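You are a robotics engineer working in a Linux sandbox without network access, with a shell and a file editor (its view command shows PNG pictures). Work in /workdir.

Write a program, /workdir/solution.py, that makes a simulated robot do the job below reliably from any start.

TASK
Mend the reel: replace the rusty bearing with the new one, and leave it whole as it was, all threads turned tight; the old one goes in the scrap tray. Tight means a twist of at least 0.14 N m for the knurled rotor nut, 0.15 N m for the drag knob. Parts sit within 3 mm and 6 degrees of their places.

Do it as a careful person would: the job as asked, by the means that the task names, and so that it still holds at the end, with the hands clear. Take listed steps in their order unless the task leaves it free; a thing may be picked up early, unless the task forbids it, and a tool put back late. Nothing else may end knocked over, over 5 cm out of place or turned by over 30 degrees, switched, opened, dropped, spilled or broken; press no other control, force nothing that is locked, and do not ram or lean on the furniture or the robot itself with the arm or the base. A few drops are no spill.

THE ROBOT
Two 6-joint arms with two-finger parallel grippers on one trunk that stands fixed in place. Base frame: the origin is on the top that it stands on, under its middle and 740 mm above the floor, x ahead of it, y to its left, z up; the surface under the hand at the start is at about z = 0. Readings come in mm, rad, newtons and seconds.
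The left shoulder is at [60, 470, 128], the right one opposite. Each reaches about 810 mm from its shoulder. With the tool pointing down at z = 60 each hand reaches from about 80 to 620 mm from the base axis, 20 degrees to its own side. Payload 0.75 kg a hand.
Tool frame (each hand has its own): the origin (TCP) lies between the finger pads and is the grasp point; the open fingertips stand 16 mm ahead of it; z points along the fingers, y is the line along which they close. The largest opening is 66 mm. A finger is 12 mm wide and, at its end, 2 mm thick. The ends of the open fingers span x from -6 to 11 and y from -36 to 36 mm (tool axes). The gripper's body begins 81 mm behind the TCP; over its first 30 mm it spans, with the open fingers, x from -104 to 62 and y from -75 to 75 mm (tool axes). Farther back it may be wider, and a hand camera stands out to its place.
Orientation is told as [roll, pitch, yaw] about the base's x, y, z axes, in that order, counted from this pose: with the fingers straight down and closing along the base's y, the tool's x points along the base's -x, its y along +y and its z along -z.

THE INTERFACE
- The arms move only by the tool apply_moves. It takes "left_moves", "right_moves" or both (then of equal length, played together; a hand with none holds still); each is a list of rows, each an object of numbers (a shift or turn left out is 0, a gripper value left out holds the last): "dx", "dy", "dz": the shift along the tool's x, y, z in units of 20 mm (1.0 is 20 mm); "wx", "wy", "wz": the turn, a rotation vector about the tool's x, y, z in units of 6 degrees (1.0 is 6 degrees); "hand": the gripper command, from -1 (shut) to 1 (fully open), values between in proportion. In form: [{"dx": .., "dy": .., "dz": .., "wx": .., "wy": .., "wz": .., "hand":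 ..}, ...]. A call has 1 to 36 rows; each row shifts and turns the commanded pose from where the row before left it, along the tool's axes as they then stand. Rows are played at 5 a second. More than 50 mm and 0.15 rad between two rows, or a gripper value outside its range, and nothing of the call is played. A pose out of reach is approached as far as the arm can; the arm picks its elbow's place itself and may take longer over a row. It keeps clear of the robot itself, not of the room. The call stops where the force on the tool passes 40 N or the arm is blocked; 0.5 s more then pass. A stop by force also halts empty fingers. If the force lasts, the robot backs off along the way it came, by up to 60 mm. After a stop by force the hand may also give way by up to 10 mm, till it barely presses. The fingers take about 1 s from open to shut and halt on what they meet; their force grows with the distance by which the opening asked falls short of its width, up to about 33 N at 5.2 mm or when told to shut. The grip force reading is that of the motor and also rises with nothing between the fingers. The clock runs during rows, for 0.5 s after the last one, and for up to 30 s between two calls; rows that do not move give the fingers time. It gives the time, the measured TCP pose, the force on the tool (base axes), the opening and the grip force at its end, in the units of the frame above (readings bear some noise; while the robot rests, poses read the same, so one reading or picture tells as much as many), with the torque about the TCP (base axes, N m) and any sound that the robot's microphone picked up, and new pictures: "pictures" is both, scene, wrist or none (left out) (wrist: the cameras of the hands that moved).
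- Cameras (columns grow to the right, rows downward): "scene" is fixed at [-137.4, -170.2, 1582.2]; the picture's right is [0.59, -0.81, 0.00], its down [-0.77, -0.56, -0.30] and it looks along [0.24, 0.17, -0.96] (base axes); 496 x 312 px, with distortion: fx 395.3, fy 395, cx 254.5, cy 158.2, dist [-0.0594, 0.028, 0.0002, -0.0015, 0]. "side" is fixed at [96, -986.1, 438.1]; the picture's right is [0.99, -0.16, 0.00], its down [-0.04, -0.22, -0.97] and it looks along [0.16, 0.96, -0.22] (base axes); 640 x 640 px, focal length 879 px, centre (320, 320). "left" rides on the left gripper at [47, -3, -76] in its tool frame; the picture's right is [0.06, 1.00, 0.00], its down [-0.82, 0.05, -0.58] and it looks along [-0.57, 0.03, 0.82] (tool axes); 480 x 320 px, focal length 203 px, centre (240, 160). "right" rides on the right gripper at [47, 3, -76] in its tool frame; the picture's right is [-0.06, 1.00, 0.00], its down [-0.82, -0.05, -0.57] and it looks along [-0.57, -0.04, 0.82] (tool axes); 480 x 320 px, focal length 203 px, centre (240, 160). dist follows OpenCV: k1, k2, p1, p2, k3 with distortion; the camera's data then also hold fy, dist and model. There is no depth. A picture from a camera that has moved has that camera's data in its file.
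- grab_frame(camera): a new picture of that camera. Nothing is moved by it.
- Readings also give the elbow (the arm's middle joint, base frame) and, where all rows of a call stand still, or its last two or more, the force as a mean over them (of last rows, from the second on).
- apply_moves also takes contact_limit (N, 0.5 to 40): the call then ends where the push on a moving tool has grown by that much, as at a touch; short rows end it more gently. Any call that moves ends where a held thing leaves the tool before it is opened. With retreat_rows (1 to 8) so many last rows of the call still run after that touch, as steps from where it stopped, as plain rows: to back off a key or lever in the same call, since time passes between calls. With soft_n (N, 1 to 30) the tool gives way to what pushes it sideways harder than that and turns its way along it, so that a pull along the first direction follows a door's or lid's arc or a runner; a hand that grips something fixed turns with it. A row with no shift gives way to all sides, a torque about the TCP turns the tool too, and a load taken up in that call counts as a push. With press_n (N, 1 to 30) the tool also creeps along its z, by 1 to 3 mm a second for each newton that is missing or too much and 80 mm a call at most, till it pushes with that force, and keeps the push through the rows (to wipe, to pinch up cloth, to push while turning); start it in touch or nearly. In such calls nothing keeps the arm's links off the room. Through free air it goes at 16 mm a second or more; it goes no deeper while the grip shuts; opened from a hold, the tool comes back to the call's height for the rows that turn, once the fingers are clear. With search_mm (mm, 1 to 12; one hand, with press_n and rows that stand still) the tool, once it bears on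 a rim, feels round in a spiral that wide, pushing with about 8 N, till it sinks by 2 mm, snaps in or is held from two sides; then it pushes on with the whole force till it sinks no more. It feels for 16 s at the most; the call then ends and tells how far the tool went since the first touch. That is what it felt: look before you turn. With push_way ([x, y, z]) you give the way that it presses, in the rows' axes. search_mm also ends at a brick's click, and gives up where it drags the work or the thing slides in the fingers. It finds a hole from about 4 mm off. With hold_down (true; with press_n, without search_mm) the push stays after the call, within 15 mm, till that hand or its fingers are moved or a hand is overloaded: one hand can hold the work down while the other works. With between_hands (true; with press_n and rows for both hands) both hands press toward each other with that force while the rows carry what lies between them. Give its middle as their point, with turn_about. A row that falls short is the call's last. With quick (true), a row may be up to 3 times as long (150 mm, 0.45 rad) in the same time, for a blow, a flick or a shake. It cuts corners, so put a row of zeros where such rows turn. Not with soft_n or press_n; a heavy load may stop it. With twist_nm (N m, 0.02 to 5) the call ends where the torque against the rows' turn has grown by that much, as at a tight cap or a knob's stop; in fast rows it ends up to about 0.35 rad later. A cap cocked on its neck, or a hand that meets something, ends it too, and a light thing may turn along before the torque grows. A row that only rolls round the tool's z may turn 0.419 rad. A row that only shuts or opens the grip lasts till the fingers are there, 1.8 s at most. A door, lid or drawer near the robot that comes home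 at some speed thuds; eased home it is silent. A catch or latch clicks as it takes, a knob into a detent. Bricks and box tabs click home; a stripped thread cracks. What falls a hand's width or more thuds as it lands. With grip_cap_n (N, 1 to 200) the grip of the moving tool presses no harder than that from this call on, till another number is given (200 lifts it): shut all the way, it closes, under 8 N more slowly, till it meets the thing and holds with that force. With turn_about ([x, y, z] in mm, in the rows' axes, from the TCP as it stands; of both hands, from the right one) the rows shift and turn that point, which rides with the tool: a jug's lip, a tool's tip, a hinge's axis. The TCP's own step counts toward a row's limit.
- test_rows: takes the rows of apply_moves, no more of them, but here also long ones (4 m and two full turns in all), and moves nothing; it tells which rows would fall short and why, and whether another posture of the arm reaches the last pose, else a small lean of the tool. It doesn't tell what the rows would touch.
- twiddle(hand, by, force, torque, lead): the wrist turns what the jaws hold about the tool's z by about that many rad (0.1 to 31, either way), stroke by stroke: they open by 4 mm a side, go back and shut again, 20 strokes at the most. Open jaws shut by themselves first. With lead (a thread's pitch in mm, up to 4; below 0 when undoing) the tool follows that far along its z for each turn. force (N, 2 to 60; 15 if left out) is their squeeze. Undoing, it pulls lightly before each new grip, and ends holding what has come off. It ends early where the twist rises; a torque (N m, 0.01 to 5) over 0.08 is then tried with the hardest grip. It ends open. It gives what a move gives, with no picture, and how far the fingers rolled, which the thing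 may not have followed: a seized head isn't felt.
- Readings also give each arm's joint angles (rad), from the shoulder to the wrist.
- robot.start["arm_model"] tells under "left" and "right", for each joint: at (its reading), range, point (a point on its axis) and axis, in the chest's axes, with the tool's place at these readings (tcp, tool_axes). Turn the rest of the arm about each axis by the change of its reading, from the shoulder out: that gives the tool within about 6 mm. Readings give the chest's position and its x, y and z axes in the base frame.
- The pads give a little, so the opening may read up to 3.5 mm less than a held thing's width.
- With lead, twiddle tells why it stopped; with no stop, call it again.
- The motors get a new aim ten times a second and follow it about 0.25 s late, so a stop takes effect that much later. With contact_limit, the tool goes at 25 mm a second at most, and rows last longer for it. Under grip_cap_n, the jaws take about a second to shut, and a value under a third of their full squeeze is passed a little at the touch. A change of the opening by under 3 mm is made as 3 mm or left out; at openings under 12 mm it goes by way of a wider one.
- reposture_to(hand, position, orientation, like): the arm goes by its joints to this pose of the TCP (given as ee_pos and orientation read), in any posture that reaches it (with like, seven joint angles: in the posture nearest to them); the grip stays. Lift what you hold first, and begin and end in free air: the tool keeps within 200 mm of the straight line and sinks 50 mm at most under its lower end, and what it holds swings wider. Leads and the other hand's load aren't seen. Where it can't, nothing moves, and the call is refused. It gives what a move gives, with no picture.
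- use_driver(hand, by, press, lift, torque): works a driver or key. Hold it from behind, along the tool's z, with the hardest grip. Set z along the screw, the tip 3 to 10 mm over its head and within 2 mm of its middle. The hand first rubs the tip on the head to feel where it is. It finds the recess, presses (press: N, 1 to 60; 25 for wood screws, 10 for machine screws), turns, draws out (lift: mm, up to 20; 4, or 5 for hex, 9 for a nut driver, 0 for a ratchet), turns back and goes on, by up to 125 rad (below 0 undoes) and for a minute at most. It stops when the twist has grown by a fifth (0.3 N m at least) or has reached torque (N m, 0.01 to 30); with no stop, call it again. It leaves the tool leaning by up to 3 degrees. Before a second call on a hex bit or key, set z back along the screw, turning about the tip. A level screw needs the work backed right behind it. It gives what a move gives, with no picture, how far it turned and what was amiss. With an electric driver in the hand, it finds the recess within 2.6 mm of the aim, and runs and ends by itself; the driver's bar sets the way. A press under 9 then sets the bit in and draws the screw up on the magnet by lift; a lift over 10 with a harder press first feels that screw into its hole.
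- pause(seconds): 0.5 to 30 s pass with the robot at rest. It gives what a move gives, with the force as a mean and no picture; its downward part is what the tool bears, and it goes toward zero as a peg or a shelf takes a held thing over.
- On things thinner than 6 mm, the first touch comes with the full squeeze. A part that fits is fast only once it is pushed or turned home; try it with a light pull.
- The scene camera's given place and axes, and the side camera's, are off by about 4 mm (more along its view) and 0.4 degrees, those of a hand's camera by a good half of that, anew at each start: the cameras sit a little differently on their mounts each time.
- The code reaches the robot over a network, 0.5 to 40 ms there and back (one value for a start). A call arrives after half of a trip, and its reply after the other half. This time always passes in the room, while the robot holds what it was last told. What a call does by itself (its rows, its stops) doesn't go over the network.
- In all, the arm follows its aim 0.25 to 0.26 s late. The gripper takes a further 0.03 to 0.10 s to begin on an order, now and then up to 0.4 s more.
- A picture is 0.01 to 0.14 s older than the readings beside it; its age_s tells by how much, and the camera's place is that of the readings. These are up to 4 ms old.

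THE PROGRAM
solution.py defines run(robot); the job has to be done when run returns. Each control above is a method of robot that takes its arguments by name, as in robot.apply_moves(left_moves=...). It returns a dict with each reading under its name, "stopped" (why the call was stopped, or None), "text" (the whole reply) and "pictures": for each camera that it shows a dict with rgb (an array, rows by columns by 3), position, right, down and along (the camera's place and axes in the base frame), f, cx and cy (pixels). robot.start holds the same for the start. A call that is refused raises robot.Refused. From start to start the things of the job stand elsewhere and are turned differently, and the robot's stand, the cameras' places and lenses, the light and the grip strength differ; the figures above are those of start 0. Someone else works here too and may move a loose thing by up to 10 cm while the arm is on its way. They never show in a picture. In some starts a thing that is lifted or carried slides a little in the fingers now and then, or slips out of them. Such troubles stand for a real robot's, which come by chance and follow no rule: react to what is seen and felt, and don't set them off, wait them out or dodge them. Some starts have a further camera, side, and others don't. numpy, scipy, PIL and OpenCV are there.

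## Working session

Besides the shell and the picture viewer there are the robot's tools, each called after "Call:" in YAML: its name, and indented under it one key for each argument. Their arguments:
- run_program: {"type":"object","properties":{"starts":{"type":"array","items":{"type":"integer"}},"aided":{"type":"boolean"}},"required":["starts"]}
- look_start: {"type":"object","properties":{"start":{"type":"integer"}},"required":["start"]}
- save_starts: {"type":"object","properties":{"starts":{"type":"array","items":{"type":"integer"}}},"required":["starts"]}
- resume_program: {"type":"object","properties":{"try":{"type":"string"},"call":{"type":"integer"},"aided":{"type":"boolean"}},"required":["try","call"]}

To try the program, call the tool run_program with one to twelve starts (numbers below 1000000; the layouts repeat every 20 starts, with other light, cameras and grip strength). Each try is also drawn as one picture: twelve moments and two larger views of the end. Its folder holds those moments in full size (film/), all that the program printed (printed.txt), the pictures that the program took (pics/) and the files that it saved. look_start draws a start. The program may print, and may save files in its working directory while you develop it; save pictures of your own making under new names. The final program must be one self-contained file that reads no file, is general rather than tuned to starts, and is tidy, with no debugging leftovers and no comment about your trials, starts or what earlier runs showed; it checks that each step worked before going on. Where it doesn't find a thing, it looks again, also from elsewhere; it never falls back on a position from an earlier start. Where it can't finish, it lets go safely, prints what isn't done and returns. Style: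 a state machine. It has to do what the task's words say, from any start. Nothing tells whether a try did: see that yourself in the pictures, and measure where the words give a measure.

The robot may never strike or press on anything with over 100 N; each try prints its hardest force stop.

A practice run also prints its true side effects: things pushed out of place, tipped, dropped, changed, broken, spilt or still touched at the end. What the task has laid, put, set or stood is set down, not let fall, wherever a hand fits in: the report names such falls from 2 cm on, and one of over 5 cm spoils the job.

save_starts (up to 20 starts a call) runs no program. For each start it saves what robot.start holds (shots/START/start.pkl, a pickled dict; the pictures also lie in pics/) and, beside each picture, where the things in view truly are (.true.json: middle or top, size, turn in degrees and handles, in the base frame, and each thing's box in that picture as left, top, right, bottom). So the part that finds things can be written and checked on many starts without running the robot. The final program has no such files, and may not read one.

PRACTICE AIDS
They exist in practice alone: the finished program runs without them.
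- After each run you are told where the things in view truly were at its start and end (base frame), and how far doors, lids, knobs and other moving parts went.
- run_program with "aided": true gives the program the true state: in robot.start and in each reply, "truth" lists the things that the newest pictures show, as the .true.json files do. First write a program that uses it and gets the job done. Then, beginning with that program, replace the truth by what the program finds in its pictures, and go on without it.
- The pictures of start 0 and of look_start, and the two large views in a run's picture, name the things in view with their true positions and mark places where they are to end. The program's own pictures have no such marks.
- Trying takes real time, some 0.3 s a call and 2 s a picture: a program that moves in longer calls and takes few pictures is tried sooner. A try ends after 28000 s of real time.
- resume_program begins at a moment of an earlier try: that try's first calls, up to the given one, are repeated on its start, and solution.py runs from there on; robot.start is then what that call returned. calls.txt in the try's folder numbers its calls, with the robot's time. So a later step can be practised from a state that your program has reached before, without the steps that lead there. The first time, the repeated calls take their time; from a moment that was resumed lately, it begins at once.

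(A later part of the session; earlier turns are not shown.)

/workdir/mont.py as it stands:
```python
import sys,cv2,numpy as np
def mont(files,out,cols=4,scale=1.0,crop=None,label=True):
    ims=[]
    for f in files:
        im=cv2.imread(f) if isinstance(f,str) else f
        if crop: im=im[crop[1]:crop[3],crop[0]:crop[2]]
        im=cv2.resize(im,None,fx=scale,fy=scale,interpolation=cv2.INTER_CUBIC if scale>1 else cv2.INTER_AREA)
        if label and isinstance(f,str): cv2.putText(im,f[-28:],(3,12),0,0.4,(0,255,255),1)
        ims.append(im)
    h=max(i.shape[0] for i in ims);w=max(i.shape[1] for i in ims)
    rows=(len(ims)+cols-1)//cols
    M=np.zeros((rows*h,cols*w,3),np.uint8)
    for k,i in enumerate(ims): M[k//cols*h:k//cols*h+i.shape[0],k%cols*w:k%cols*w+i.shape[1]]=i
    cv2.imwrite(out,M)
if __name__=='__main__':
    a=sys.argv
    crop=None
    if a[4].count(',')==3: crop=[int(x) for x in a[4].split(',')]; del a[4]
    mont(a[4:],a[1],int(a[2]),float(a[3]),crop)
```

```bash
cd /workdir; cat src/50_things.py src/55_spot.py src/60_bench.py
```

```text
# ---------------------------------------------------------------- the things of the job

@dataclass
class Solid:
    """A rounded box that stands on the table; its two x faces may slope inward."""
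    pose: Pose
    x: tuple = (0, 0)
    y: tuple = (0, 0)
    radius: float = 0.0
    top: float = 0.0
    slopes: tuple = (0, 0)

    def distance(self, points):
        x, y, z = np.moveaxis(self.pose.local(points), -1, 0)
        level = np.clip(z, 0, self.top)
        dx = np.maximum(self.x[0] + self.slopes[0] * level - x, x - self.x[1] + self.slopes[1] * level)
        dy = np.maximum(self.y[0] - y, y - self.y[1])
        flat = np.hypot(np.maximum(dx, 0), np.maximum(dy, 0)) + np.minimum(np.maximum(dx, dy), 0) - self.radius
        over = z - self.top
        return np.hypot(np.maximum(flat, 0), np.maximum(over, 0)) + np.minimum(np.maximum(flat, over), 0)

    def corners(self):
        rim = ring(self.radius, 0, 12).points
        return self.pose.apply(np.vstack([rim + corner for corner in itertools.product(self.x, self.y, (0, self.top))]))


@dataclass(eq=False)
class Part:
    """A round part that rides on the reel's shaft. Its heights count from its foot."""
    name: str
    seat: float             # the height of its foot when it is home
    height: float
    width: float            # where the fingers take it
    grip: float             # the TCP's height then
    rings: tuple            # radius and height of each round edge
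    body: tuple             # radius, bottom and top of each cylinder that hides edges
    turns: float = 0.0      # the length of its thread, in turns
    tight: float = 0.0      # the twist that counts as tight
    pose: Pose = None
    place: str = "shaft"    # or "hand", "table", "tray"

    @property
    def top(self):
        """The height of the face that the fingers have to pass."""
        return max(z for _, z in self.rings) if self.height > 40 else self.height

    def outline(self, eye):
        edges = [ring(radius, z, 48 if radius > 10 else 16) for radius, z in self.rings]
        outline = sum(edges[1:], edges[0])
        return outline[~hidden(eye, outline.points, self.cylinders())]

    def cylinders(self, foot=(0, 0, 0)):
        return [(foot[0], foot[1], radius - 0.3, foot[2] + bottom, foot[2] + top - 0.3)
                for radius, bottom, top in self.body]

    def solids(self, pose):
        return [Solid(pose, radius=self.width / 2, top=self.height)]


class Rotor(Part):
    """A cup with two arms along its x and the bail between them, toward its -y."""

    def outline(self, eye):
        outline = super().outline(eye)
        for x, y in itertools.product((-1, 1), (-8.3, 8.3)):
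            outline = outline + edge((x * 35, y, 58), (x * 42, y, 58), 4)
            if x * eye[0] < 20:
                outline = outline + edge((x * 34, y, 26), (x * 34, y, 56), 10)
        return outline

    def solids(self, pose):
        return [Solid(pose, (0, 0), (-10, 0), 48, self.height)]


def reel_parts():
    """The parts on the shaft from the bottom up, and the new bearing."""
    bearing = (95, 16, 27.5, 23.5, ((13.9, 0.2), (13.7, 15.6), (6.25, 16), (8.36, 16)), ((14, 0, 16),))
    stack = [
        Part("rusty bearing", *bearing),
        Rotor("rotor", 90, 60, 56, 28, ((23.5, 29.5), (6.17, 29.5), (27.6, 24.3)), ((25, 20, 29), (27, 10, 24))),
        Part("rotor nut", 119, 36, 27, 39, ((10.85, 0.4), (13.1, 36), (6.16, 35.9)), ((11, 0, 20), (13.4, 20, 36)),
             turns=7, tight=0.14),
        Part("spool", 126, 46, 57.5, 44, ((28.65, 0.6), (28.85, 45.5), (3.43, 46)), ((28.8, 0, 45),)),
        Part("drag pack", 172, 12, 31.5, 19.5, ((15.75, 0.8), (15.45, 12), (3.45, 12)), ((15.8, 0, 12),)),
        Part("drag knob", 184, 28, 39, 18, ((19.55, 0.6), (18.4, 12.8)), ((19, 0, 13),), turns=6, tight=0.15)]
    return stack, Part("new bearing", *bearing, place="table")


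PLATE_X, PLATE_Y = (-39.1, 129.6), (-64.3, 64.3)
CORK = vec(99.8, 0, 148)
SLEEVE_TOP, SHAFT_TOP = 158.0, 194.0
TRAY_FLOOR = 4.0


def rectangle(x, y):
    return [(x[0], y[0]), (x[1], y[0]), (x[1], y[1]), (x[0], y[1])]


def stand_outline(eye):
    """The green plate with its screws and the rod's cork end, about the foot of the reel's axis."""
    outline = ring(13.8, CORK[2], 32, CORK[:2])
    corners = rectangle(PLATE_X, PLATE_Y)
    facing = (eye[1] < PLATE_Y[0], eye[0] > PLATE_X[1], eye[1] > PLATE_Y[1], eye[0] < PLATE_X[0])
    for a, b, near in zip(corners, corners[1:] + corners[:1], facing):
        z = 2.2 if near else 6.7
        outline = outline + edge((*a, z), (*b, z), 30, "green")
    for screw in rectangle((-26.6, 117.1), (-51.9, 51.9)):
        outline = outline + ring(6.95, 7.9, 10, screw)
    return outline


def stand_solids(reel):
    """Plate, gear housing, sleeve, shaft, rod and crank."""
    return [Solid(reel, PLATE_X, PLATE_Y, 0, 10), Solid(reel, radius=30, top=95),
            Solid(reel, radius=6, top=SLEEVE_TOP), Solid(reel, radius=3, top=SHAFT_TOP),
            Solid(reel, (0, 100), (0, 0), 8, 80), Solid(reel, (100, 100), (0, 0), 16, CORK[2]),
            Solid(reel, (-60, 0), (35, 55), 6, 60), Solid(reel, (-62, -62), (60, 80), 14, 60)]


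def tray_outline(eye):
    corners = rectangle((-60, 60), (-50, 50))
    facing = (eye[1] < -50, eye[0] > 60, eye[1] > 50, eye[0] < -60)
    edges = []
    for a, b, near in zip(corners, corners[1:] + corners[:1], facing):
        z = 1 if near else 29
        edges.append(edge((*a, z), (*b, z), 24, "red")[3:-3])
    return sum(edges[1:], edges[0])


def tray_solids(tray):
    return [Solid(tray, (a[0], b[0]), (a[1], b[1]), 3, 30)
            for a, b in itertools.combinations(sorted(rectangle((-58, 58), (-48, 48))), 2) if a[0] == b[0] or a[1] == b[1]]


# ---------------------------------------------------------------- finding things from afar by their colours

COLOURS = ("other", "dark", "wood", "white", "grey", "blue", "red", "green")
WORK_AREA = ((-60, 640), (-560, 680))


def grid(x, y, step, z=0.0):
    """Points that fill a rectangle, edges included, at most a step apart."""
    xs, ys = (np.linspace(low, high, int(np.ceil((high - low) / step)) + 1) for low, high in (x, y))
    return np.array([(a, b, z) for a in xs for b in ys])


def border(x, y, step, z=0.0):
    points = grid(x, y, step, z)
    return points[np.isin(points[:, 0], x) | np.isin(points[:, 1], y)]


def colour_labels(view):
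    """Each pixel's place in COLOURS, with the light judged from the table's wood."""
    image = cv2.GaussianBlur(view.rgb, (0, 0), 0.6) + 1
    pixels = view.project(grid((60, 450), (-400, 400), 15))
    table = image[tuple(np.int32(pixels[view.sees(pixels)]).T[::-1])]
    table = table[table[:, 0] > 1.4 * table[:, 2]]
    if len(table) > 20:
        image *= vec(145, 108, 74) / np.median(table, 0)
    red, green, blue = np.moveaxis(image, -1, 0)
    tests = (red < 85, (red > 1.12 * green) & (green > 1.22 * blue), (blue > 120) & (blue > 0.7 * red),
             (blue > 0.75 * red) & (red < 125), (blue > 1.05 * red) & (blue > 45),
             red > 2.1 * green, (green > 1.2 * red) & (green > 1.1 * blue))
    labels = np.zeros(red.shape, int)
    for label, test in enumerate(tests, 1):
        labels[test] = label
    return labels * (view.blind == 0)


@dataclass
class Pattern:
    """How a thing looks from afar: groups of its points, each with what the colours there count."""
    colour: str
    groups: list
    enough: float
    turn: float = np.pi     # how far it may be turned either way

    def score(self, view, labels, places):
        turns = Rotation.from_euler("z", places[:, 2:]).as_matrix().transpose(0, 2, 1)
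        total = 0
        for points, counts in self.groups:
            seen = view.read(labels, view.project(points @ turns + (places * [1, 1, 0])[:, None]))
            total = total + np.array([counts.get(colour, 0) for colour in COLOURS])[seen].mean(1)
        return total

    def spot(self, view):
        """The upright pose on the table that suits the picture best, or None."""
        labels, random = colour_labels(view), np.random.default_rng(0)
        points = self.groups[0][0]
        pixels = np.r_[np.argwhere(labels == COLOURS.index(self.colour))[:, ::-1], [(0, 0)]]
        seeds = view.on_level(pixels, points[:, 2].mean())
        low, high = np.transpose(WORK_AREA)
        seeds = seeds[((seeds[:, :2] > low) & (seeds[:, :2] < high)).all(1)]
        if not len(seeds):
            return None
        places = np.c_[random.choice(seeds, 4000)[:, :2], random.uniform(-self.turn, self.turn, 4000)]
        size = np.ptp(points[:, 1])
        for scatter in (0.2, 0.12, 0.07, 0.04, 0.02, 0.01):
            best = places[np.argsort(-self.score(view, labels, places))[:50]]
            noise = random.standard_normal((1000, 3)) * vec(size, size, 2) * scatter
            places = np.r_[best, np.tile(best, (20, 1)) + noise]
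        scores = self.score(view, labels, places)
        x, y, yaw = places[scores.argmax()]
        self.last = scores.max()
        return upright(x, y, 0, yaw) if scores.max() > self.enough else None


def leaflet_face(points):
    """Points on the leaflet's sloping face, from their distances up it and across it."""
    up, across, _ = points.T
    return np.c_[LEAFLET_FRONT + up * np.cos(LEAFLET_SLOPE), across, up * np.sin(LEAFLET_SLOPE)]


def leaflet_solids(leaflet):
    return [Solid(leaflet, (LEAFLET_FRONT, 97), (-210, 210), 4, 268, (1 / np.tan(LEAFLET_SLOPE), 0.15))]


LEAFLET_FRONT, LEAFLET_SLOPE = -96.0, 62 * DEG
PATTERNS = {
    "reel": Pattern("green", [(grid((-33, 123), (-58, 58), 12, 6), {"green": 1, "wood": -0.5}),
                              (border((-45, 136), (-70, 70), 10, 4), {"green": -1}),
                              (grid((-15, 15), (-15, 15), 10, 195), {"dark": 0.2, "grey": 0.2, "blue": 0.2, "green": -0.2}),
                              (grid((93, 107), (-7, 7), 7, CORK[2]), {"wood": 0.2, "green": -0.2})], 0.5),
    "tray": Pattern("red", [(grid((-55, 55), (-45, 45), 10, 24), {"red": 1}),
                            (border((-67, 67), (-57, 57), 10, 24), {"red": -0.7})], 0.6),
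    "new bearing": Pattern("grey", [(ring(9, 16, 16).points, {"blue": 1, "grey": 0.7}),
                                    (ring(24, 4, 24).points, {"wood": 1, "green": 0.8, "red": 0.8, "grey": -1})], 1.3),
    "leaflet": Pattern("white", [(leaflet_face(grid((8, 289), (-202, 202), 25)), {"white": 1, "wood": -1}),
                                 (leaflet_face(border((-10, 307), (-220, 220), 16)), {"white": -0.5})], 0.25, 60 * DEG)}


# ---------------------------------------------------------------- what stands where, and how to keep clear of it

def hand_points(width):
    """Points on a hand's surface, in the tool frame."""
    fingers = [(x, side * (width / 2 + y), 16 - h) for side in (-1, 1) for h in (0, 8, 18, 30, 45, 60, 78)
               for x in np.linspace(-1.5 - 0.365 * h, min(8.2 + 0.2 * h, 18), 3) for y in (0, 2.5 + min(0.44 * h, 27))]
    boxes = (((-34, 16), (-75, 75), 78), ((16, 62), (-13, 13), 62), ((-104, -34), (-25, 25), 88))
    return np.vstack([fingers] + [grid(x, y, 13, -h) for x, y, h in boxes] + [border(x, y, 20, -h - 35) for x, y, h in boxes])


def clearance(arm, stations, points, solids):
    """The arm's least distance from the solids at each station; far below zero where it does not reach."""
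    limbs, reached = arm.limbs(stations)
    position, axes = station_poses(stations)
    gaps = np.where(reached, 100.0, -1000.0)
    for solid in solids:
        gaps = np.minimum(gaps, solid.distance(limbs).min(1) - 32)
        near = reached & (solid.distance(position) < 200)
        surface = points @ axes[near].transpose(0, 2, 1) + position[near, None]
        gaps[near] = np.minimum(gaps[near], solid.distance(surface).min(1))
    return gaps


def along(stations, step):
    """Evenly spaced stations on the straight lines from the first given one through the others."""
    legs = [np.linspace(a, b, int(max(norm((b - a)[:3]) / step, abs(b - a)[3:].max() * 275 / step)) + 2)[1:]
            for a, b in zip(stations, stations[1:])]
    return np.vstack(legs)


def route(arm, goal, points, solids, margin):
    """The lowest way to the goal that keeps the margin, or as much of it as its two ends keep."""
    start, shoulder = arm.station, arm.linkage.shoulder[:2]
    ends = np.clip(clearance(arm, np.array([start, goal]), points, solids) - 1, -5, margin)
    ways = [[goal]] if norm((goal - start)[:2]) < 20 or min(start[2], goal[2]) > 100 else []
    for z, radius in itertools.product((100, 130, 170, 210, 240, 270, 300, 330), (None, 330, 230)):
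        up, over = (arm.within_reach(at_height(end, max(z, end[2]))) for end in (start, goal))
        middle = (up + over) / 2
        if radius:
            middle[:2] = shoulder + (middle[:2] - shoulder) * radius / norm(middle[:2] - shoulder)
        ways.append([up, middle, over, goal])
    best, most = None, -np.inf
    for way in ways:
        way = np.vstack([arm.within_reach(along([start] + way, 30))[:-1], goal])
        stations = along([start, *way], 11)
        wanted = np.minimum(*(np.minimum(end + 0.25 * norm(stations[:, :3] - at[:3]), margin)
                              for end, at in zip(ends, (start, goal))))
        gaps = clearance(arm, stations, points, solids)
        spare = (gaps - wanted)[norm(stations[:, :3] - start[:3]) > 8].min(initial=0)
        if spare > most:
            best, most = way, spare
        if spare >= 0:
            break
    if most < 4 - margin:
        raise Trouble(f"the {arm.side} arm has no clear way")
    return best


class Bench:
    """Where the things of the job are known to be."""

    OPEN = 16       # the fingers open this much wider than a part
    HOVER = 65      # they come down to it from this height over its grip

    def __init__(self):
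        self.stack, self.new = reel_parts()
        self.old = self.stack[0]
        self.whole = [self.new] + self.stack[1:]
        self.parts = self.stack + [self.new]
        self.reel = self.tray = self.leaflet = None

    def home(self, part, over=0.0):
        return self.reel @ upright(0, 0, part.seat + over)

    def solids(self, without=None):
        solids = [Solid(upright(0, 0), (-40, 0), (0, 0), 50, 900)]
        solids += [Solid(upright(60, y), radius=105, top=30) for y in (-470, 470)]
        for pose, shape in ((self.reel, stand_solids), (self.tray, tray_solids), (self.leaflet, leaflet_solids)):
            solids += shape(pose) if pose else []
        for part in self.parts:
            if part.pose and part is not without and part.place != "hand":
                solids += part.solids(part.pose)
        return solids

    def reel_outline(self, eye):
        """The stand, and the spool's rim while that is on the shaft."""
        outline = stand_outline(eye)
        cylinders = [(0, 0, 28.5, 30, 95), (100, 0, 13.5, 0, 146)]
        for part in self.parts:
            if part.pose:
                cylinders += part.cylinders(self.reel.local(part.pose.p))
            if part.name == "spool" and part in self.stack:
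                outline = outline + ring(28.9, 171.3, 60)
        return outline[~hidden(eye, outline.points, cylinders)]

    def grasps(self, arm, part, pose, lean=0.0, yaws=None):
        """Stations at which the fingers would stand round the part, and the clearance of the way down to each."""
        if yaws is None:
            turn = np.arctan2(pose.R[1, 0], pose.R[0, 0])
            yaws = turn + (vec(0, np.pi) if isinstance(part, Rotor) else np.arange(0, 2 * np.pi, np.pi / 12))
        way = arm.bearing(pose.p)
        stations = np.array([grasp_station(part, pose, way + wrap(yaw - way), lean) for yaw in yaws])
        column = np.vstack([raised(stations, by) for by in (0, 20, 40, self.HOVER)])
        gaps = clearance(arm, column, hand_points(opening(part)), self.solids(without=part))
        return stations, gaps.reshape(4, -1).min(0)

    def best_grasp(self, arm, part, pose, yaw, lean=0.0):
        """The roomiest grasp, turned as little from yaw as may be, and its clearance."""
        stations, gaps = self.grasps(arm, part, pose, lean)
        best = np.argmax(np.minimum(gaps, 14) - 1.5 * abs(stations[:, 3] - yaw))
        return stations[best], gaps[best]

    def free_spot(self, part, turn, takers, cost):
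        """The cheapest place on the table with room for the part and for each (arm, lean, yaws) that handles it."""
        spots = grid((-10, 450), (-400, 600), 16)
        room = np.min([solid.distance(spots) for solid in self.solids(without=part)], 0) - part.solids(upright(0, 0))[0].radius
        for other in self.parts:
            if other is self.new and other is not part and other.place == "table" and other.pose:
                room = np.minimum(room, norm((spots - other.pose.p)[:, :2]) - 70 - part.width / 2)
        if self.tray:
            room[norm((spots - self.tray.p)[:, :2]) < 70] = -1
        for arm, lean, _ in takers:
            out = norm((spots - arm.linkage.shoulder)[:, :2])
            room[(out < 180) | (out > 580 + 200 * abs(lean))] = -1
        order = np.argsort(cost(spots))
        for margin in (22, 14, 7):
            for spot in spots[order][room[order] > margin]:
                pose = upright(*spot, turn)
                if all(self.grasps(arm, part, pose, lean, yaws)[1].max() > min(margin, 16) for arm, lean, yaws in takers):
                    return pose
        raise Trouble(f"there is no room on the table for the {part.name}")


def opening(part):
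    return min(part.width + Bench.OPEN, 66)


def grasp_station(part, pose, yaw, lean=0.0):
    """Threaded parts are taken on the wrist's axis, the others nearer the middle of the fingertips."""
    tips = vec(3 if lean else 0 if part.turns else 1.2, 0, 16)
    return np.r_[pose.p + UP * (part.grip - 16) - tool_pose(np.zeros(3), yaw, lean).apply(tips), yaw, lean]
```

```bash
cd /workdir; cat src/70_job.py
```

```text
# ---------------------------------------------------------------- the job

class Job:
    """A state machine: each state is a method that does one step, checks it and returns the next state."""

    STROKE = 300 * DEG

    def __init__(self, robot):
        self.robot, self.bench = robot, Bench()
        self.arms = [Arm(robot, side, robot.start) for side in ("left", "right")]
        self.main = self.helper = self.arm = None
        self.part = None    # the part being handled
        self.held = None    # its pose in the tool frame while it is held
        self.yaw = 0.0      # the hand's yaw for work on the shaft

    def run(self):
        state = self.survey
        while state:
            state = self.step(state)

    def step(self, state):
        return state()

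    # -------------------------------------------------- moving

    def travel(self, goal, arm=None, margin=14.0):
        arm = arm or self.arm
        points = hand_points(arm.width)
        if self.held and arm is self.arm:
            points = np.vstack([points] + [solid.corners() for solid in self.part.solids(self.held)])
        arm.glide(*route(arm, goal, points, self.bench.solids(), margin))
        if norm((arm.station - goal)[:3]) > 20:
            raise Trouble(f"the {arm.side} arm did not get through")

    def rest(self, arm, swing=0.0):
        x, y, _ = arm.linkage.shoulder
        swing = -np.sign(y) * swing
        self.travel(vec(x + 250 * np.cos(swing), y + 250 * np.sin(swing), 330, swing, 0), arm, margin=30)

    def use(self, arm):
        """Makes this arm the working one."""
        if arm is not self.arm:
            self.rest(self.arm)
            self.arm = arm
        if not arm.calibrated:
            self.calibrate()

    def on_axis(self, z, yaw=None):
        return vec(*self.bench.reel.p[:2], z, self.yaw if yaw is None else yaw, 0)

    # -------------------------------------------------- looking

    def look(self):
        """A picture from the working hand; the reel, where it is in view, corrects the arm's calibration."""
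        arm, reel = self.arm, self.bench.reel
        view, calibration = arm.look(), arm.calibration
        if self.held:
            self.part.pose = arm.tool @ self.held
        if not arm.calibrated:
            fingers = fit(view, lambda eye: finger_outline(arm.width), arm.tool, calibration.doubt(arm.read, arm.tool, True), 500, 3)
            calibration.learn(arm.read, view, fingers)
            view.pose = calibration.camera(arm.read)
        blind_fingers(view, arm.tool, arm.width)
        self.reel_seen = False
        if view.sees(view.project(reel.apply(self.bench.reel_outline(reel.local(view.pose.p)).points))).sum() > 70:
            effort = (400, 3) if arm.calibrated else (4000, 8)
            found = fit(view, self.bench.reel_outline, reel, calibration.doubt(arm.read, reel), *effort)
            self.reel_seen = found.support > 0.5
            before = arm.tool
            if self.reel_seen:
                calibration.learn(arm.read, view, found, reel)
                view.pose = calibration.camera(arm.read)
            self.note("reel", found, view, self.bench.reel_outline, arm.tool.minus(before))
        return view

    def note(self, *what):
        pass

    def sight(self, view, part, guess, cov):
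        """Fits a part that stands still near the guess."""
        found = fit(view, part.outline, guess, cov + self.arm.calibration.doubt(self.arm.read, guess), 1500, 6)
        self.note(part.name, found, view, part.outline, found.pose.minus(guess))
        return found.pose if found.support > 0.5 and found.count > 30 else None

    def check_hold(self):
        """Measures how the part lies in the fingers; it can slide between them and swing about their tips."""
        view, tool = self.look(), self.arm.tool
        guess = tool @ self.held
        ways = np.kron(np.eye(2), tool.R)
        ways[:3, 4] = np.cross(tool.R[:, 1], guess.p - tool.apply(16 * UP))
        cov = ways @ spread(1.5, 0.4, 2.5, 0.5 * DEG, 3 * DEG, 2 * DEG if isinstance(self.part, Rotor) else 1e-3) @ ways.T
        found = fit(view, self.part.outline, guess, cov, 1500, 6)
        self.note("held " + self.part.name, found, view, self.part.outline, found.pose.minus(guess))
        if found.support < 0.45:
            raise Trouble(f"the {self.part.name} is not seen in the fingers")
        self.held = tool.inverse() @ found.pose
        self.part.pose = found.pose

    def check_home(self):
        """Looks from above the shaft whether the part sits at its place."""
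        part = self.part
        self.arm.glide(self.on_axis(max(SHAFT_TOP, part.seat + part.height) + 30, self.arm.station[3]), step=12)
        self.arm.glide(self.on_axis(self.arm.station[2]))
        home = self.bench.home(part)
        pose = self.sight(self.look(), part, home, spread(0.4, 0.4, 3, DEG, DEG, 3 * DEG if isinstance(part, Rotor) else 1e-3))
        return pose

    # -------------------------------------------------- states

    def survey(self):
        """Finds the things in the scene camera's pictures; the arms swing so that they hide nothing for good."""
        bench = self.bench
        picture = dict(self.robot.start["pictures"]["scene"])
        for swing in (0, 70 * DEG, 35 * DEG):
            for arm in self.arms:
                self.rest(arm, swing)
            picture["rgb"] = np.maximum(picture["rgb"], self.robot.grab_frame(camera="scene")["pictures"]["scene"]["rgb"])
            if swing:
                view = View(picture)
                found = {name: pattern.spot(view) for name, pattern in PATTERNS.items()}
                if all(found.values()):
                    break
        if not found["reel"]:
            raise Trouble("the reel is not found")
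        bench.reel, bench.tray, bench.leaflet, bench.new.pose = (found[name] for name in ("reel", "tray", "leaflet", "new bearing"))
        for part in bench.stack:
            part.pose = bench.home(part)
        bench.reel = fit(view, bench.reel_outline, bench.reel, spread(6, 6, 0.01, 1e-4, 1e-4, 4 * DEG), 500, 4).pose
        for part in bench.stack:
            part.pose = bench.home(part)
        self.main, self.helper = sorted(self.arms, key=lambda arm: norm(arm.linkage.shoulder - bench.reel.p))
        self.arm = self.helper
        way, turn = self.main.bearing(bench.reel.p), np.arctan2(bench.reel.R[1, 0], bench.reel.R[0, 0])
        self.yaw = way + wrap(2 * (turn - way)) / 2
        self.use(self.main)
        return self.choose

    def calibrate(self):
        """Looks at the reel from several sides to learn where the working hand and its camera truly are."""
        arm, reel = self.arm, self.bench.reel
        way = arm.bearing(reel.p)
        if arm is self.main:
            views = ((30, 310, 0), (0, 280, 130), (0, 280, -130), (150, 170, 0), (0, 260, -50), (0, 250, 60))
        else:
            views = ((130, 290, 0), (150, 220, 40), (180, 140, -30), (180, 140, 25))
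        arm.grip(66)
        seen = 0
        for back, z, turn in views:
            station = arm.within_reach(vec(*reel.p[:2] - back * vec(np.cos(way), np.sin(way)), z, way + turn * DEG, 0))
            if clearance(arm, station[None], hand_points(66), self.bench.solids())[0] > 15:
                self.travel(station, margin=14 if seen else 35)
                self.look()
                seen += self.reel_seen
        if seen < 2:
            raise Trouble(f"the {arm.side} camera does not make out the reel")
        arm.calibrated = True

    def choose(self):
        """Picks the next part to handle."""
        bench = self.bench
        if bench.old.place == "shaft":
            self.part = bench.stack[-1]
            return self.take_off
        if bench.old.place != "tray":
            self.part = bench.old
            return self.pick_up
        if bench.stack != bench.whole:
            self.part = bench.whole[len(bench.stack)]
            return self.pick_up
        return self.withdraw

    def close(self, force=200):
        self.arm.grip(0, force)
        if abs(self.arm.width - (self.part.width - 1)) > 3:
            raise Trouble(f"the fingers did not close on the {self.part.name}")

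    def take_off(self):
        """Brings the open fingers down round the topmost part."""
        self.use(self.main)
        arm, part = self.arm, self.part
        arm.grip(opening(part))
        self.travel(self.on_axis(max(SHAFT_TOP, part.seat + part.height) + 32))
        pose = self.check_home()
        grasp = grasp_station(part, self.bench.home(part), self.yaw)
        arm.settle(at_height(grasp, arm.station[2]))
        arm.glide(at_height(grasp, part.seat + part.top + 24), step=10)
        arm.settle(at_height(grasp, arm.station[2]))
        arm.glide(raised(grasp, 3), step=6)
        arm.settle(grasp)
        if part.turns:
            return self.unscrew
        self.close()
        self.held = arm.tool.inverse() @ self.bench.home(part)
        return self.lift_off

    def unscrew(self):
        """Undoes the thread stroke by stroke, till a pull lifts the part."""
        arm, part = self.arm, self.part
        first = arm.bearing(self.bench.reel.p) - self.STROKE / 2
        for stroke in range(int(part.turns * 2) + 2):
            undone = min(stroke * self.STROKE / (2 * np.pi), part.turns)
            arm.roll(first - arm.station[3])
            arm.settle(self.on_axis(part.seat + undone + part.grip, first), 0.8)
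            self.close(200 if stroke == 0 else 25)
            self.held = arm.tool.inverse() @ self.bench.home(part, undone)
            arm.roll(self.STROKE)
            self.note("stroke", stroke)
            if undone > part.turns - 2:
                if not arm.creep(self.on_axis(arm.station[2] + 9, arm.station[3]), lag=4.5):
                    self.close()
                    return self.lift_off
                arm.relax()
            arm.grip(opening(part))
            self.held = None
        raise Trouble(f"the {part.name} does not come undone")

    def lift_off(self):
        arm, part = self.arm, self.part
        self.bench.stack.remove(part)
        part.place = "hand"
        foot = arm.tool.apply(self.held.p)
        top = raised(arm.station, SHAFT_TOP + 16 - foot[2])
        top[:2] += self.bench.reel.p[:2] - foot[:2]
        top[4] = 0
        if arm.creep(top, step=8, lag=7):
            raise Trouble(f"the {part.name} sticks on the shaft")
        arm.glide(np.r_[top[:3], self.yaw, 0])
        self.check_hold()
        return self.deliver

    def tilt_in_hand(self):
        """The lean at which the held part hangs upright."""
        return station_of(self.held.inverse(), 0)[4]

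    def deliver(self):
        """Decides where the held part goes."""
        bench, part = self.bench, self.part
        if part is bench.old:
            return self.scrap if self.reaches_tray(self.arm, self.tilt_in_hand()) else self.put_down
        if bench.old.place == "tray" and self.arm is self.main and abs(self.tilt_in_hand()) < 5 * DEG:
            return self.slide_on
        return self.put_down

    def tray_floor(self):
        return self.bench.tray @ upright(0, 0, TRAY_FLOOR)

    def reaches_tray(self, arm, lean=0.0):
        return self.bench.grasps(arm, self.bench.old, self.tray_floor(), lean)[1].max() > 6

    def station_for(self, pose, yaw):
        """The station that holds the part upright with its foot at this pose."""
        lean = self.tilt_in_hand()
        return np.r_[pose.p - tool_pose(np.zeros(3), yaw, lean).apply(self.held.p), yaw, lean]

    def put_down(self):
        """Stands the part on a free spot from which the arm that needs it next can take it."""
        arm, part, bench = self.arm, self.part, self.bench
        lean, turn = self.tilt_in_hand(), np.arctan2(bench.reel.R[1, 0], bench.reel.R[0, 0])
        lean *= abs(lean) > 5 * DEG
        if part in (bench.old, bench.new):
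            taker = self.main if part is bench.new or self.reaches_tray(self.main) else self.helper
            spot = bench.free_spot(part, turn, [(arm, lean, None), (taker, 0, None)],
                                   lambda spots: np.maximum(*(norm(spots - a.linkage.shoulder) for a in (arm, taker)))
                                   if arm is not taker else norm(spots - part.pose.p))
            yaw = bench.best_grasp(arm, part, spot, arm.station[3], lean)[0][3]
        else:
            yaw, side = self.yaw, np.sign(arm.linkage.shoulder[1])
            spot = bench.free_spot(part, turn, [(arm, lean, [yaw]), (self.main, 0, [yaw])],
                                   lambda spots: norm(spots - bench.reel.p) + 3 * np.maximum(80 - side * spots[:, 1], 0))
        self.set_down(spot, yaw, "table")
        return self.choose

    def set_down(self, spot, yaw, place):
        arm, part = self.arm, self.part
        station = self.station_for(spot, yaw)
        self.travel(raised(station, 45))
        arm.glide(raised(station, 14), step=10)
        if not arm.creep(raised(station, -12), lag=3.5):
            raise Trouble(f"the {part.name} finds no ground")
        arm.relax()
        self.note("down", (arm.tool @ self.held).minus(spot))
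        foot = arm.tool.apply(self.held.p)
        part.pose, part.place = Pose(vec(*foot[:2], spot.p[2]), spot.R), place
        arm.grip(opening(part))
        self.held = None
        arm.glide(raised(arm.station, 25), step=8)
        arm.glide(raised(station, Bench.HOVER))
        pose = self.sight(self.look(), part, part.pose, self.standing(2))
        if not pose:
            raise Trouble(f"the {part.name} does not stand where it was put")
        part.pose = pose

    def standing(self, doubt, turn=4 * DEG):
        return spread(doubt, doubt, 1, 0.3 * DEG, 0.3 * DEG, turn if isinstance(self.part, Rotor) else 1e-3)

    def scrap(self):
        """Stands the rusty bearing in the tray."""
        arm, bench = self.arm, self.bench
        station = bench.best_grasp(arm, self.part, self.tray_floor(), arm.station[3], self.tilt_in_hand())[0]
        self.travel(arm.within_reach(at_height(station, 150)))
        view = self.look()
        found = fit(view, tray_outline, bench.tray, spread(5, 5, 1, 0.3 * DEG, 0.3 * DEG, 4 * DEG) + arm.calibration.doubt(arm.read, bench.tray))
        self.note("tray", found, view, tray_outline, found.pose.minus(bench.tray))
        if found.support < 0.4:
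            raise Trouble("the tray is not where it was")
        bench.tray = found.pose
        self.set_down(self.tray_floor(), station[3], "tray")
        return self.choose

    def plan_grasp(self):
        """The arm and the station for taking the part from the table; upright and by the arm that needs it, if may be."""
        part = self.part
        first = self.helper if part is self.bench.old and not self.reaches_tray(self.main) else self.main
        second = self.helper if first is self.main else self.main
        options = []
        for arm, lean in itertools.product((first, second), vec(0, 15, -15, 25, -25, 35, -35) * DEG):
            yaw = self.yaw if arm is self.main else arm.bearing(part.pose.p)
            station, gap = self.bench.best_grasp(arm, part, part.pose, yaw, lean)
            options.append((min(gap, 9) - 3 * (arm is second or lean != 0) - 2 * abs(lean) - 0.3 * (arm is second), arm, station, gap))
            if options[0][0] >= 9:
                break
        _, arm, station, gap = max(options, key=lambda option: option[0])
        self.note("grasp", arm.side, station, gap)
        if gap < 1:
            raise Trouble(f"no hand gets at the {part.name}")
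        return arm, station

    def search(self):
        """Looks for the part round its last place, from where the hand is and then from above."""
        arm, part, bench = self.arm, self.part, self.bench
        last = upright(*part.pose.p[:2], 0, part.pose.minus(upright(0, 0))[5])
        for turn in (None, 0, 60, -60):
            if turn is not None:
                self.travel(arm.within_reach(vec(*last.p[:2], 220, arm.bearing(last.p) + turn * DEG, 0)))
            view = self.look()
            for other in bench.parts:
                if other is not part and other.pose:
                    view.cover(other.solids(other.pose)[0].corners())
            found = fit(view, part.outline, last, self.standing(55, 15 * DEG), 20000, 12)
            self.note("search", found, view, part.outline, found.pose.minus(last))
            if found.support > 0.66 and found.count > 40:
                part.pose = found.pose
                return self.pick_up
        raise Trouble(f"the {part.name} is not found")

    def pick_up(self):
        """Takes the part from the table, looking again on the way down."""
        part = self.part
        arm, grasp = self.plan_grasp()
        self.use(arm)
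        arm.grip(opening(part))
        for height, doubt in ((Bench.HOVER, 5), (part.top + 26 - part.grip, 2)):
            goal = raised(grasp, height)
            self.travel(goal) if doubt > 2 else arm.glide(goal, step=12)
            pose = self.sight(self.look(), part, part.pose, self.standing(doubt))
            if not pose:
                return self.search
            turn = wrap(pose.minus(part.pose)[5])
            part.pose = pose
            grasp = grasp_station(part, pose, grasp[3] + turn, grasp[4])
        arm.settle(at_height(grasp, arm.station[2]), 0.8)
        if arm.creep(grasp, step=5):
            raise Trouble(f"the fingers do not get round the {part.name}")
        arm.settle(grasp, 0.7)
        self.close()
        self.held = arm.tool.inverse() @ Pose(part.pose.p, rot(UP * pose.minus(upright(0, 0))[5]))
        self.held.p[1] = 0
        part.place = "hand"
        arm.glide(raised(grasp, 40), step=10)
        self.check_hold()
        return self.deliver

    def slide_on(self):
        """Lowers the part over the shaft till it rests on its seat or on its thread."""
        arm, part, bench = self.arm, self.part, self.bench
        above = self.bench.reel @ upright(0, 0, SHAFT_TOP + 14)
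        self.travel(self.station_for(above, self.yaw))
        self.check_hold()
        rest = part.seat + part.turns
        for k, (radius, angle) in enumerate([(0, 0)] + [(r, a * DEG) for r in (1.3, 2.6) for a in (0, 180, 60, 240, 120, 300)]):
            goal = self.station_for(bench.home(part, -8), self.yaw) + radius * vec(np.cos(angle), np.sin(angle), 0, 0, 0)
            arm.settle(at_height(goal, arm.station[2] + (4 if k else -6)), 0.5)
            arm.creep(goal)
            foot = arm.tool.apply(self.held.p)
            self.note("slide", k, foot - bench.home(part).p)
            if foot[2] < rest + 2.5:
                break
        else:
            raise Trouble(f"the {part.name} does not go onto the shaft")
        if part.turns:
            return self.screw_on
        arm.relax()
        arm.grip(opening(part))
        self.held, part.place, part.pose = None, "shaft", bench.home(part)
        bench.stack.append(part)
        self.check_home()
        return self.choose

    def screw_on(self):
        arm, part, bench = self.arm, self.part, self.bench
        first = arm.bearing(bench.reel.p) + self.STROKE / 2
        for stroke in range(int(part.turns * 2) + 2):
            tight = arm.roll(first - self.STROKE - arm.station[3], twist_nm=0.2)
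            self.note("screw", stroke, tight)
            arm.grip(opening(part))
            self.held = None
            if tight:
                break
            arm.roll(first - arm.station[3])
            arm.settle(self.on_axis(part.seat + max(part.turns - (stroke + 0.7) * self.STROKE / (2 * np.pi), 0) + part.grip, first), 0.8)
            self.close(15)
            arm.glide(self.on_axis(arm.station[2] - 2, first), trust=0)
        part.place, part.pose = "shaft", bench.home(part)
        bench.stack.append(part)
        self.check_home()
        return self.choose

    def withdraw(self):
        self.rest(self.arm)


def run(robot):
    Job(robot).run()
```

```bash
cd /workdir; cat dev.py tr.py exp/g1.py; ls runs; ls runs/017_start1
```

```text
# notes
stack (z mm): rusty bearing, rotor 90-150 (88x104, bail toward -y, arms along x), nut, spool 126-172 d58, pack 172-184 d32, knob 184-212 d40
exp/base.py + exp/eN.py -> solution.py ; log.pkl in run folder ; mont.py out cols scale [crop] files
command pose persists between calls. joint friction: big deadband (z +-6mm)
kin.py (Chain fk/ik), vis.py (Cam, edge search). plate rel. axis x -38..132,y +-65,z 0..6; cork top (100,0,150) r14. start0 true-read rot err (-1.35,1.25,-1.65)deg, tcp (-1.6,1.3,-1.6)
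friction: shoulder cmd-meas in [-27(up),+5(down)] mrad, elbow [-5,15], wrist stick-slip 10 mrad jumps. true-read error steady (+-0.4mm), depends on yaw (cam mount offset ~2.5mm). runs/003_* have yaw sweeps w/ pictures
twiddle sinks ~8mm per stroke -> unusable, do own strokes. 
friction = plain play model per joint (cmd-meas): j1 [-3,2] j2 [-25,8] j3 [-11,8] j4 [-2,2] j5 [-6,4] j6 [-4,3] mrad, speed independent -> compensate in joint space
exp/b1.py: class A joint-space controller works (0.6mm). knob pitch 1mm, >4 turns; grip cap 15 -> 13N, slips at ~17N pull; Fz reading +-4.5 friction, pull shows -12..-20. roll friction lag ~13mrad
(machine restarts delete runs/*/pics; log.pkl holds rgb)
run 007_start0 (exp/e6.py): knob,pack,spool off and parked ok (knob free after ~6 turns, 8 strokes of 300deg). nut z119-155 d28
run 008_start0 (resume, exp/e7.py): nut (pitch 1, 7 turns), rotor off (grip cup yaw 0, TCP z 117). rusty bearing z95-111. parking 122mm from axis -> body hit rotor. 
shaft: brass sleeve d~11.5 to z~158, steel d~5 to z~194; palm seems to touch shaft tip at TCP z~117
import glob,pickle,sys,time
for f in sorted(glob.glob('/workdir/src/*.py')): exec(compile(open(f).read(),f,'exec'))
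from mont import mont
np.set_printoptions(precision=2,suppress=True,linewidth=200)
def load(r): return pickle.load(open(f'/workdir/runs/{r}/log.pkl','rb'))
def rpy2R(o): return Rotation.from_euler('xyz',o).as_matrix()@TOOL_DOWN
def frames(run,h='left'):
    out=[]
    for i,(n,k,r,c) in enumerate(load(run)):
        if 'left_ee_pos' in r: last=r
        if h in r['pictures']: out.append((i,View(r['pictures'][h]),Pose(np.array(last[h+'_ee_pos'],float),rpy2R(last[h+'_orientation'])),last,r))
    return out
def draw(v,sets,scale=2,crop=None,text=''):
    im=cv2.resize(np.uint8(v.rgb[...,::-1]),None,fx=scale,fy=scale,interpolation=cv2.INTER_CUBIC)
    for P,col in zip(sets,((0,255,255),(255,0,255),(255,255,0),(0,255,0))):
        for u in P:
            if abs(u).max()<2000: cv2.circle(im,tuple(int(x) for x in np.round(((u+.5)*scale-.5)*16)),14,col,-1,cv2.LINE_AA,4)
    if crop: im=im[crop[1]*scale:crop[3]*scale,crop[0]*scale:crop[2]*scale].copy()
    cv2.putText(im,text,(4,16),0,.5,(0,255,255),1); return im
def shown(v,shape,pose):
    u=v.project(pose.apply(shape(pose.local(v.pose.p)).points)); return u[v.sees(u)]
def gn(f,z,width,n=2,eps=1e-4):
    """f(z)->(pixel residuals, prior residuals)"""
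    for _ in range(n):
        r,p=f(z); r0=np.r_[r,p]; Jm=np.stack([(np.concatenate(f(z+eps*e))-r0)/eps for e in np.eye(len(z))],1); d=np.zeros(len(z))
        for k in range(6):
            w=np.r_[1/(1+((r0+Jm@d)[:len(r)]/width)**2),np.ones(len(p))]
            H=Jm.T*w@Jm; d=-np.linalg.solve(H,Jm.T@(w*r0))
        z=z+d
    return z,f(z)[0],H
def calls(run):
    out=[]
    with open(f'/workdir/runs/{run}/log.pk','rb') as f:
        while True:
            try: out.append(pickle.load(f))
            except Exception: return out
def decoded(r):
    r=dict(r); r['pictures']={c:dict(p,rgb=cv2.imdecode(p['rgb'],1)) for c,p in r['pictures'].items()}; return r
import types as _types
_mod=_types.ModuleType('sol'); sys.modules['sol']=_mod
for _n,_c in list(globals().items()):
    if isinstance(_c,type): setattr(_mod,_n,_c)
def ck(run,n=None):
    fs=sorted(glob.glob(f'/workdir/runs/{run}/ck/*.pk'),key=lambda f:int(f.split('/')[-1].split('_')[0]))
    if n is not None: fs=[f for f in fs if int(f.split('/')[-1].split('_')[0])<=n]
    return pickle.load(open(fs[-1],'rb'))[1]
TN={'reel rotor':'rotor','loaded spool':'spool','knurled rotor nut':'rotor nut'}
def truth(r,job):
    """true foot poses of parts, in the base frame"""
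    out={}
    for t in r.get('truth',[]):
        n=TN.get(t['name'],t['name']); P=[p for p in job.bench.parts if p.name==n]
        if not P: continue
        c=np.array(t['centre'])-[0,0,P[0].height/2]; a=np.radians(t['yaw'])
        if n=='rotor': c=c-16*vec(np.cos(a),np.sin(a),0)
        out[n]=(upright(*c,a+np.pi/2),t['tilt'])
    return out
def views(run,job=None):
    job=job or ck(run)
    for n,name,k,r in calls(run):
        if name!='apply_moves': continue
        for a in job.arms:
            if a.side in r['pictures']:
                r=decoded(r); a.readings=r; v=View(r['pictures'][a.side]); v.pose=a.calibration.camera(a.read); blind_fingers(v,a.tool,a.width)
                yield n,a,v,r
from dev import *
run=sys.argv[1]; a0,a1=int(sys.argv[2]),int(sys.argv[3]); job=ck(run,a1); off=job.bench.reel.p*[1,1,0]
for n,name,k,r in calls(run):
    if a0<=n<=a1 and name=='apply_moves':
        a=[a for a in job.arms if a.side+'_moves' in k][0]; a.readings=r; s=a.station; rows=k[a.side+'_moves']
        d=np.sum([[x.get(q,0) for q in ('dx','dy','dz','wx','wy','wz')] for x in rows],0)*[20,20,20,6,6,6]
        np.set_printoptions(precision=1)
        print(n,a.side[0],len(rows),'cmd',d,'st',s[:3]-off,s[3:]/DEG,'F',np.array(a.value('ft_force')),'Tz',a.value('ft_torque')[2],'w',a.width,a.value('finger_force'),(r['stopped'] or '')[:60])
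def _probe(job):
    a=job.arm; part=job.part
    def sweep(tag,n,d):
        T=[];Y=[];G=[]
        for i in range(n):
            a.roll(d*DEG); T.append(int(round(100*a.value('ft_torque')[2]))); Y.append(a.station[3]/DEG); G.append(int(1000*wrap(a.linkage.joints(a.aim)-a.linkage.joints(a.read))[5]))
        _say('PROBE',tag,'f',a.value('finger_force'),'Tz',T,'lag',G,'yaw %.1f'%Y[-1],a.station[:3]-job.bench.reel.p)
    def regrip(f):
        a.grip(opening(part)); a.settle(job.on_axis(part.seat+part.grip,-60*DEG),.7); job.close(f)
    regrip(200); sweep('out',14,1); a.roll(20*DEG)
    for f in (8,15,22):
        regrip(f)
        if f==8: sweep('in8',14,-4)
        sweep('in%d'%f,12,-1.5)
    regrip(200); sweep('out',14,1); sweep('in full',14,-2)
    a.grip(opening(part))
_un=Job.unscrew
def unscrew(job): _probe(job); return _un(job)
Job.unscrew=unscrew
002_start0
003_start0
003_start11
003_start9
004_start0
005_start0
006_start0
007_start0
008_start0
009_start0
010_start0
010_start11
010_start12
010_start13
010_start19
010_start36
011_start0
011_start12
012_start0
013_start0
014_start0
015_start0
016_start0
017_start1
017_start7
calls.txt
ck
detail.txt
film
film.png
fr.pk
log.pk
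o
pics
printed.txt
solution.py
```

```bash
cd /workdir; cat runs/017_start1/detail.txt | cut -c1-220 | tail -80; cat runs/017_start1/printed.txt | tail -30
```

```text
#0 t=0 survey 
  #10 reel sup 0.86 n 161 [-15.7  -2.1   2.5] [-3.1  2.2  3.6] 
  #12 reel sup 0.85 n 150 [ 0.2  0.5 -0. ] [ 0.1  0.1 -0. ] 
  #15 reel sup 0.93 n 101 [ 0.2  0.1 -0.4] [ 0. -0. -0.] 
  #17 reel sup 0.77 n 148 [-2.1  0.  -0.8] [ 0.  -0.  -0.1] 
  #19 reel sup 0.90 n 127 [ 0.  -0.1  0.1] [-0.  0.  0.] 
  #21 reel sup 0.84 n 198 [-0.1 -0.1  0. ] [0. 0. 0.] 
#21 t=52 choose 
#21 t=52 take_off drag knob
  #26 reel sup 0.86 n 198 [0. 0. 0.] [-0.  0.  0.] 
  #26 drag knob sup 0.71 n 50 [-0.4  0.1  1.2] [-0.2 -0.5 -0. ] 
#31 t=62 unscrew drag knob
PROBE out f 33.1 Tz [-16, -24, -20, -20, -22, -18, -21, -17, -16, -15, -14, -13, -11, -9] lag [-10, -18, -14, -12, -16, -7, -8, -11, -11, -10, -10, -9, -8, -4] yaw -46.8 [  0.5  -0.1 201.9]
PROBE in8 f 9.0 Tz [7, 5, -2, 4, -1, 8, 10, 8, 15, 16, 19, 27, 19, 16] lag [9, 8, 9, 7, 5, 4, 8, 17, 17, 16, 23, 23, 20, 22] yaw -115.1 [  0.1  -0.2 201.6]
PROBE in8 f 7.0 Tz [15, 12, 15, 9, 14, 13, 14, 17, 17, 16, 15, 22] lag [22, 19, 14, 15, 13, 17, 21, 15, 18, 16, 21, 20] yaw -133.4 [ -1.1  -1.2 201.8]
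PROBE in15 f 13.8 Tz [19, 16, 17, 12, 12, 6, 12, 21, 21, 25, 28, 28] lag [15, 19, 14, 20, 18, 14, 14, 23, 26, 24, 26, 32] yaw -76.0 [  0.5  -1.1 204.4]
PROBE in22 f 18.8 Tz [27, 25, 29, 26, 28, 22, 16, 13, 16, 32, 35, 25] lag [21, 23, 22, 21, 18, 15, 16, 15, 15, 24, 27, 22] yaw -77.1 [ -0.2   1.  202. ]
PROBE out f 32.3 Tz [-25, -34, -33, -28, -24, -24, -21, -22, -18, -15, -17, -15, -19, -15] lag [-17, -20, -21, -17, -18, -19, -20, -20, -18, -17, -16, -13, -17, -11] yaw -46.5 [  0.5  -0.  201.7]
PROBE in full f 32.9 Tz [15, 17, 21, 24, 23, 29, 30, 34, 44, 46, 49, 52, 52, 49] lag [22, 16, 23, 23, 25, 25, 29, 27, 36, 36, 35, 44, 41, 44] yaw -71.2 [  0.6  -0.9 201.6]
  #154 stroke 0 | st [  0.    0.5 203.6] [78.2 -0.2] F [ 1.2 -5.5  2.2] Tz -0.03 w 39.0 33.0
  #159 stroke 1 | st [  0.2  -0.3 204.1] [78.9  0. ] F [-2.8  5.   0.1] Tz -0.01 w 39.0 22.5
  #165 stroke 2 | st [  0.1   0.7 205.1] [78.9 -0.3] F [ 2.6 -6.3  0.5] Tz -0.01 w 39.0 22.2
  #170 stroke 3 | st [ -0.   -0.5 204.8] [78.6  0. ] F [-2.   7.3  0.1] Tz -0.01 w 39.0 22.4
  #176 stroke 4 | st [  0.1  -0.6 205.3] [78.9  0. ] F [-1.3  7.4 -0.7] Tz -0.02 w 38.7 22.7
  #181 stroke 5 | st [  0.1   0.6 207.2] [78.9 -0.3] F [ 2.  -6.1  1.3] Tz -0.01 w 38.7 22.5
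  #190 stroke 6 | st [ -0.    0.1 208.3] [78.6 -0.4] F [ 1.6 -6.4  0. ] Tz -0.03 w 38.7 22.3
#195 t=238 lift_off drag knob
Traceback (most recent call last):
  File "solution.py", line 1505, in run
    L = _Log(robot); job = Job(L); job.run()
                                   ~~~~~~~^^
  File "solution.py", line 1027, in run
    state = self.step(state)
  File "solution.py", line 1482, in _stepped
    return _step(self, state)
  File "solution.py", line 1030, in step
    return state()
  File "solution.py", line 1234, in lift_off
    raise Trouble(f"the {part.name} sticks on the shaft")
sol.Trouble: the drag knob sticks on the shaft

Traceback (most recent call last):
  File "solution.py", line 1505, in run
    L = _Log(robot); job = Job(L); job.run()
                                   ~~~~~~~^^
  File "solution.py", line 1027, in run
    state = self.step(state)
  File "solution.py", line 1482, in _stepped
    return _step(self, state)
  File "solution.py", line 1030, in step
    return state()
  File "solution.py", line 1234, in lift_off
    raise Trouble(f"the {part.name} sticks on the shaft")
sol.Trouble: the drag knob sticks on the shaft

calls 197 t 239.4
```

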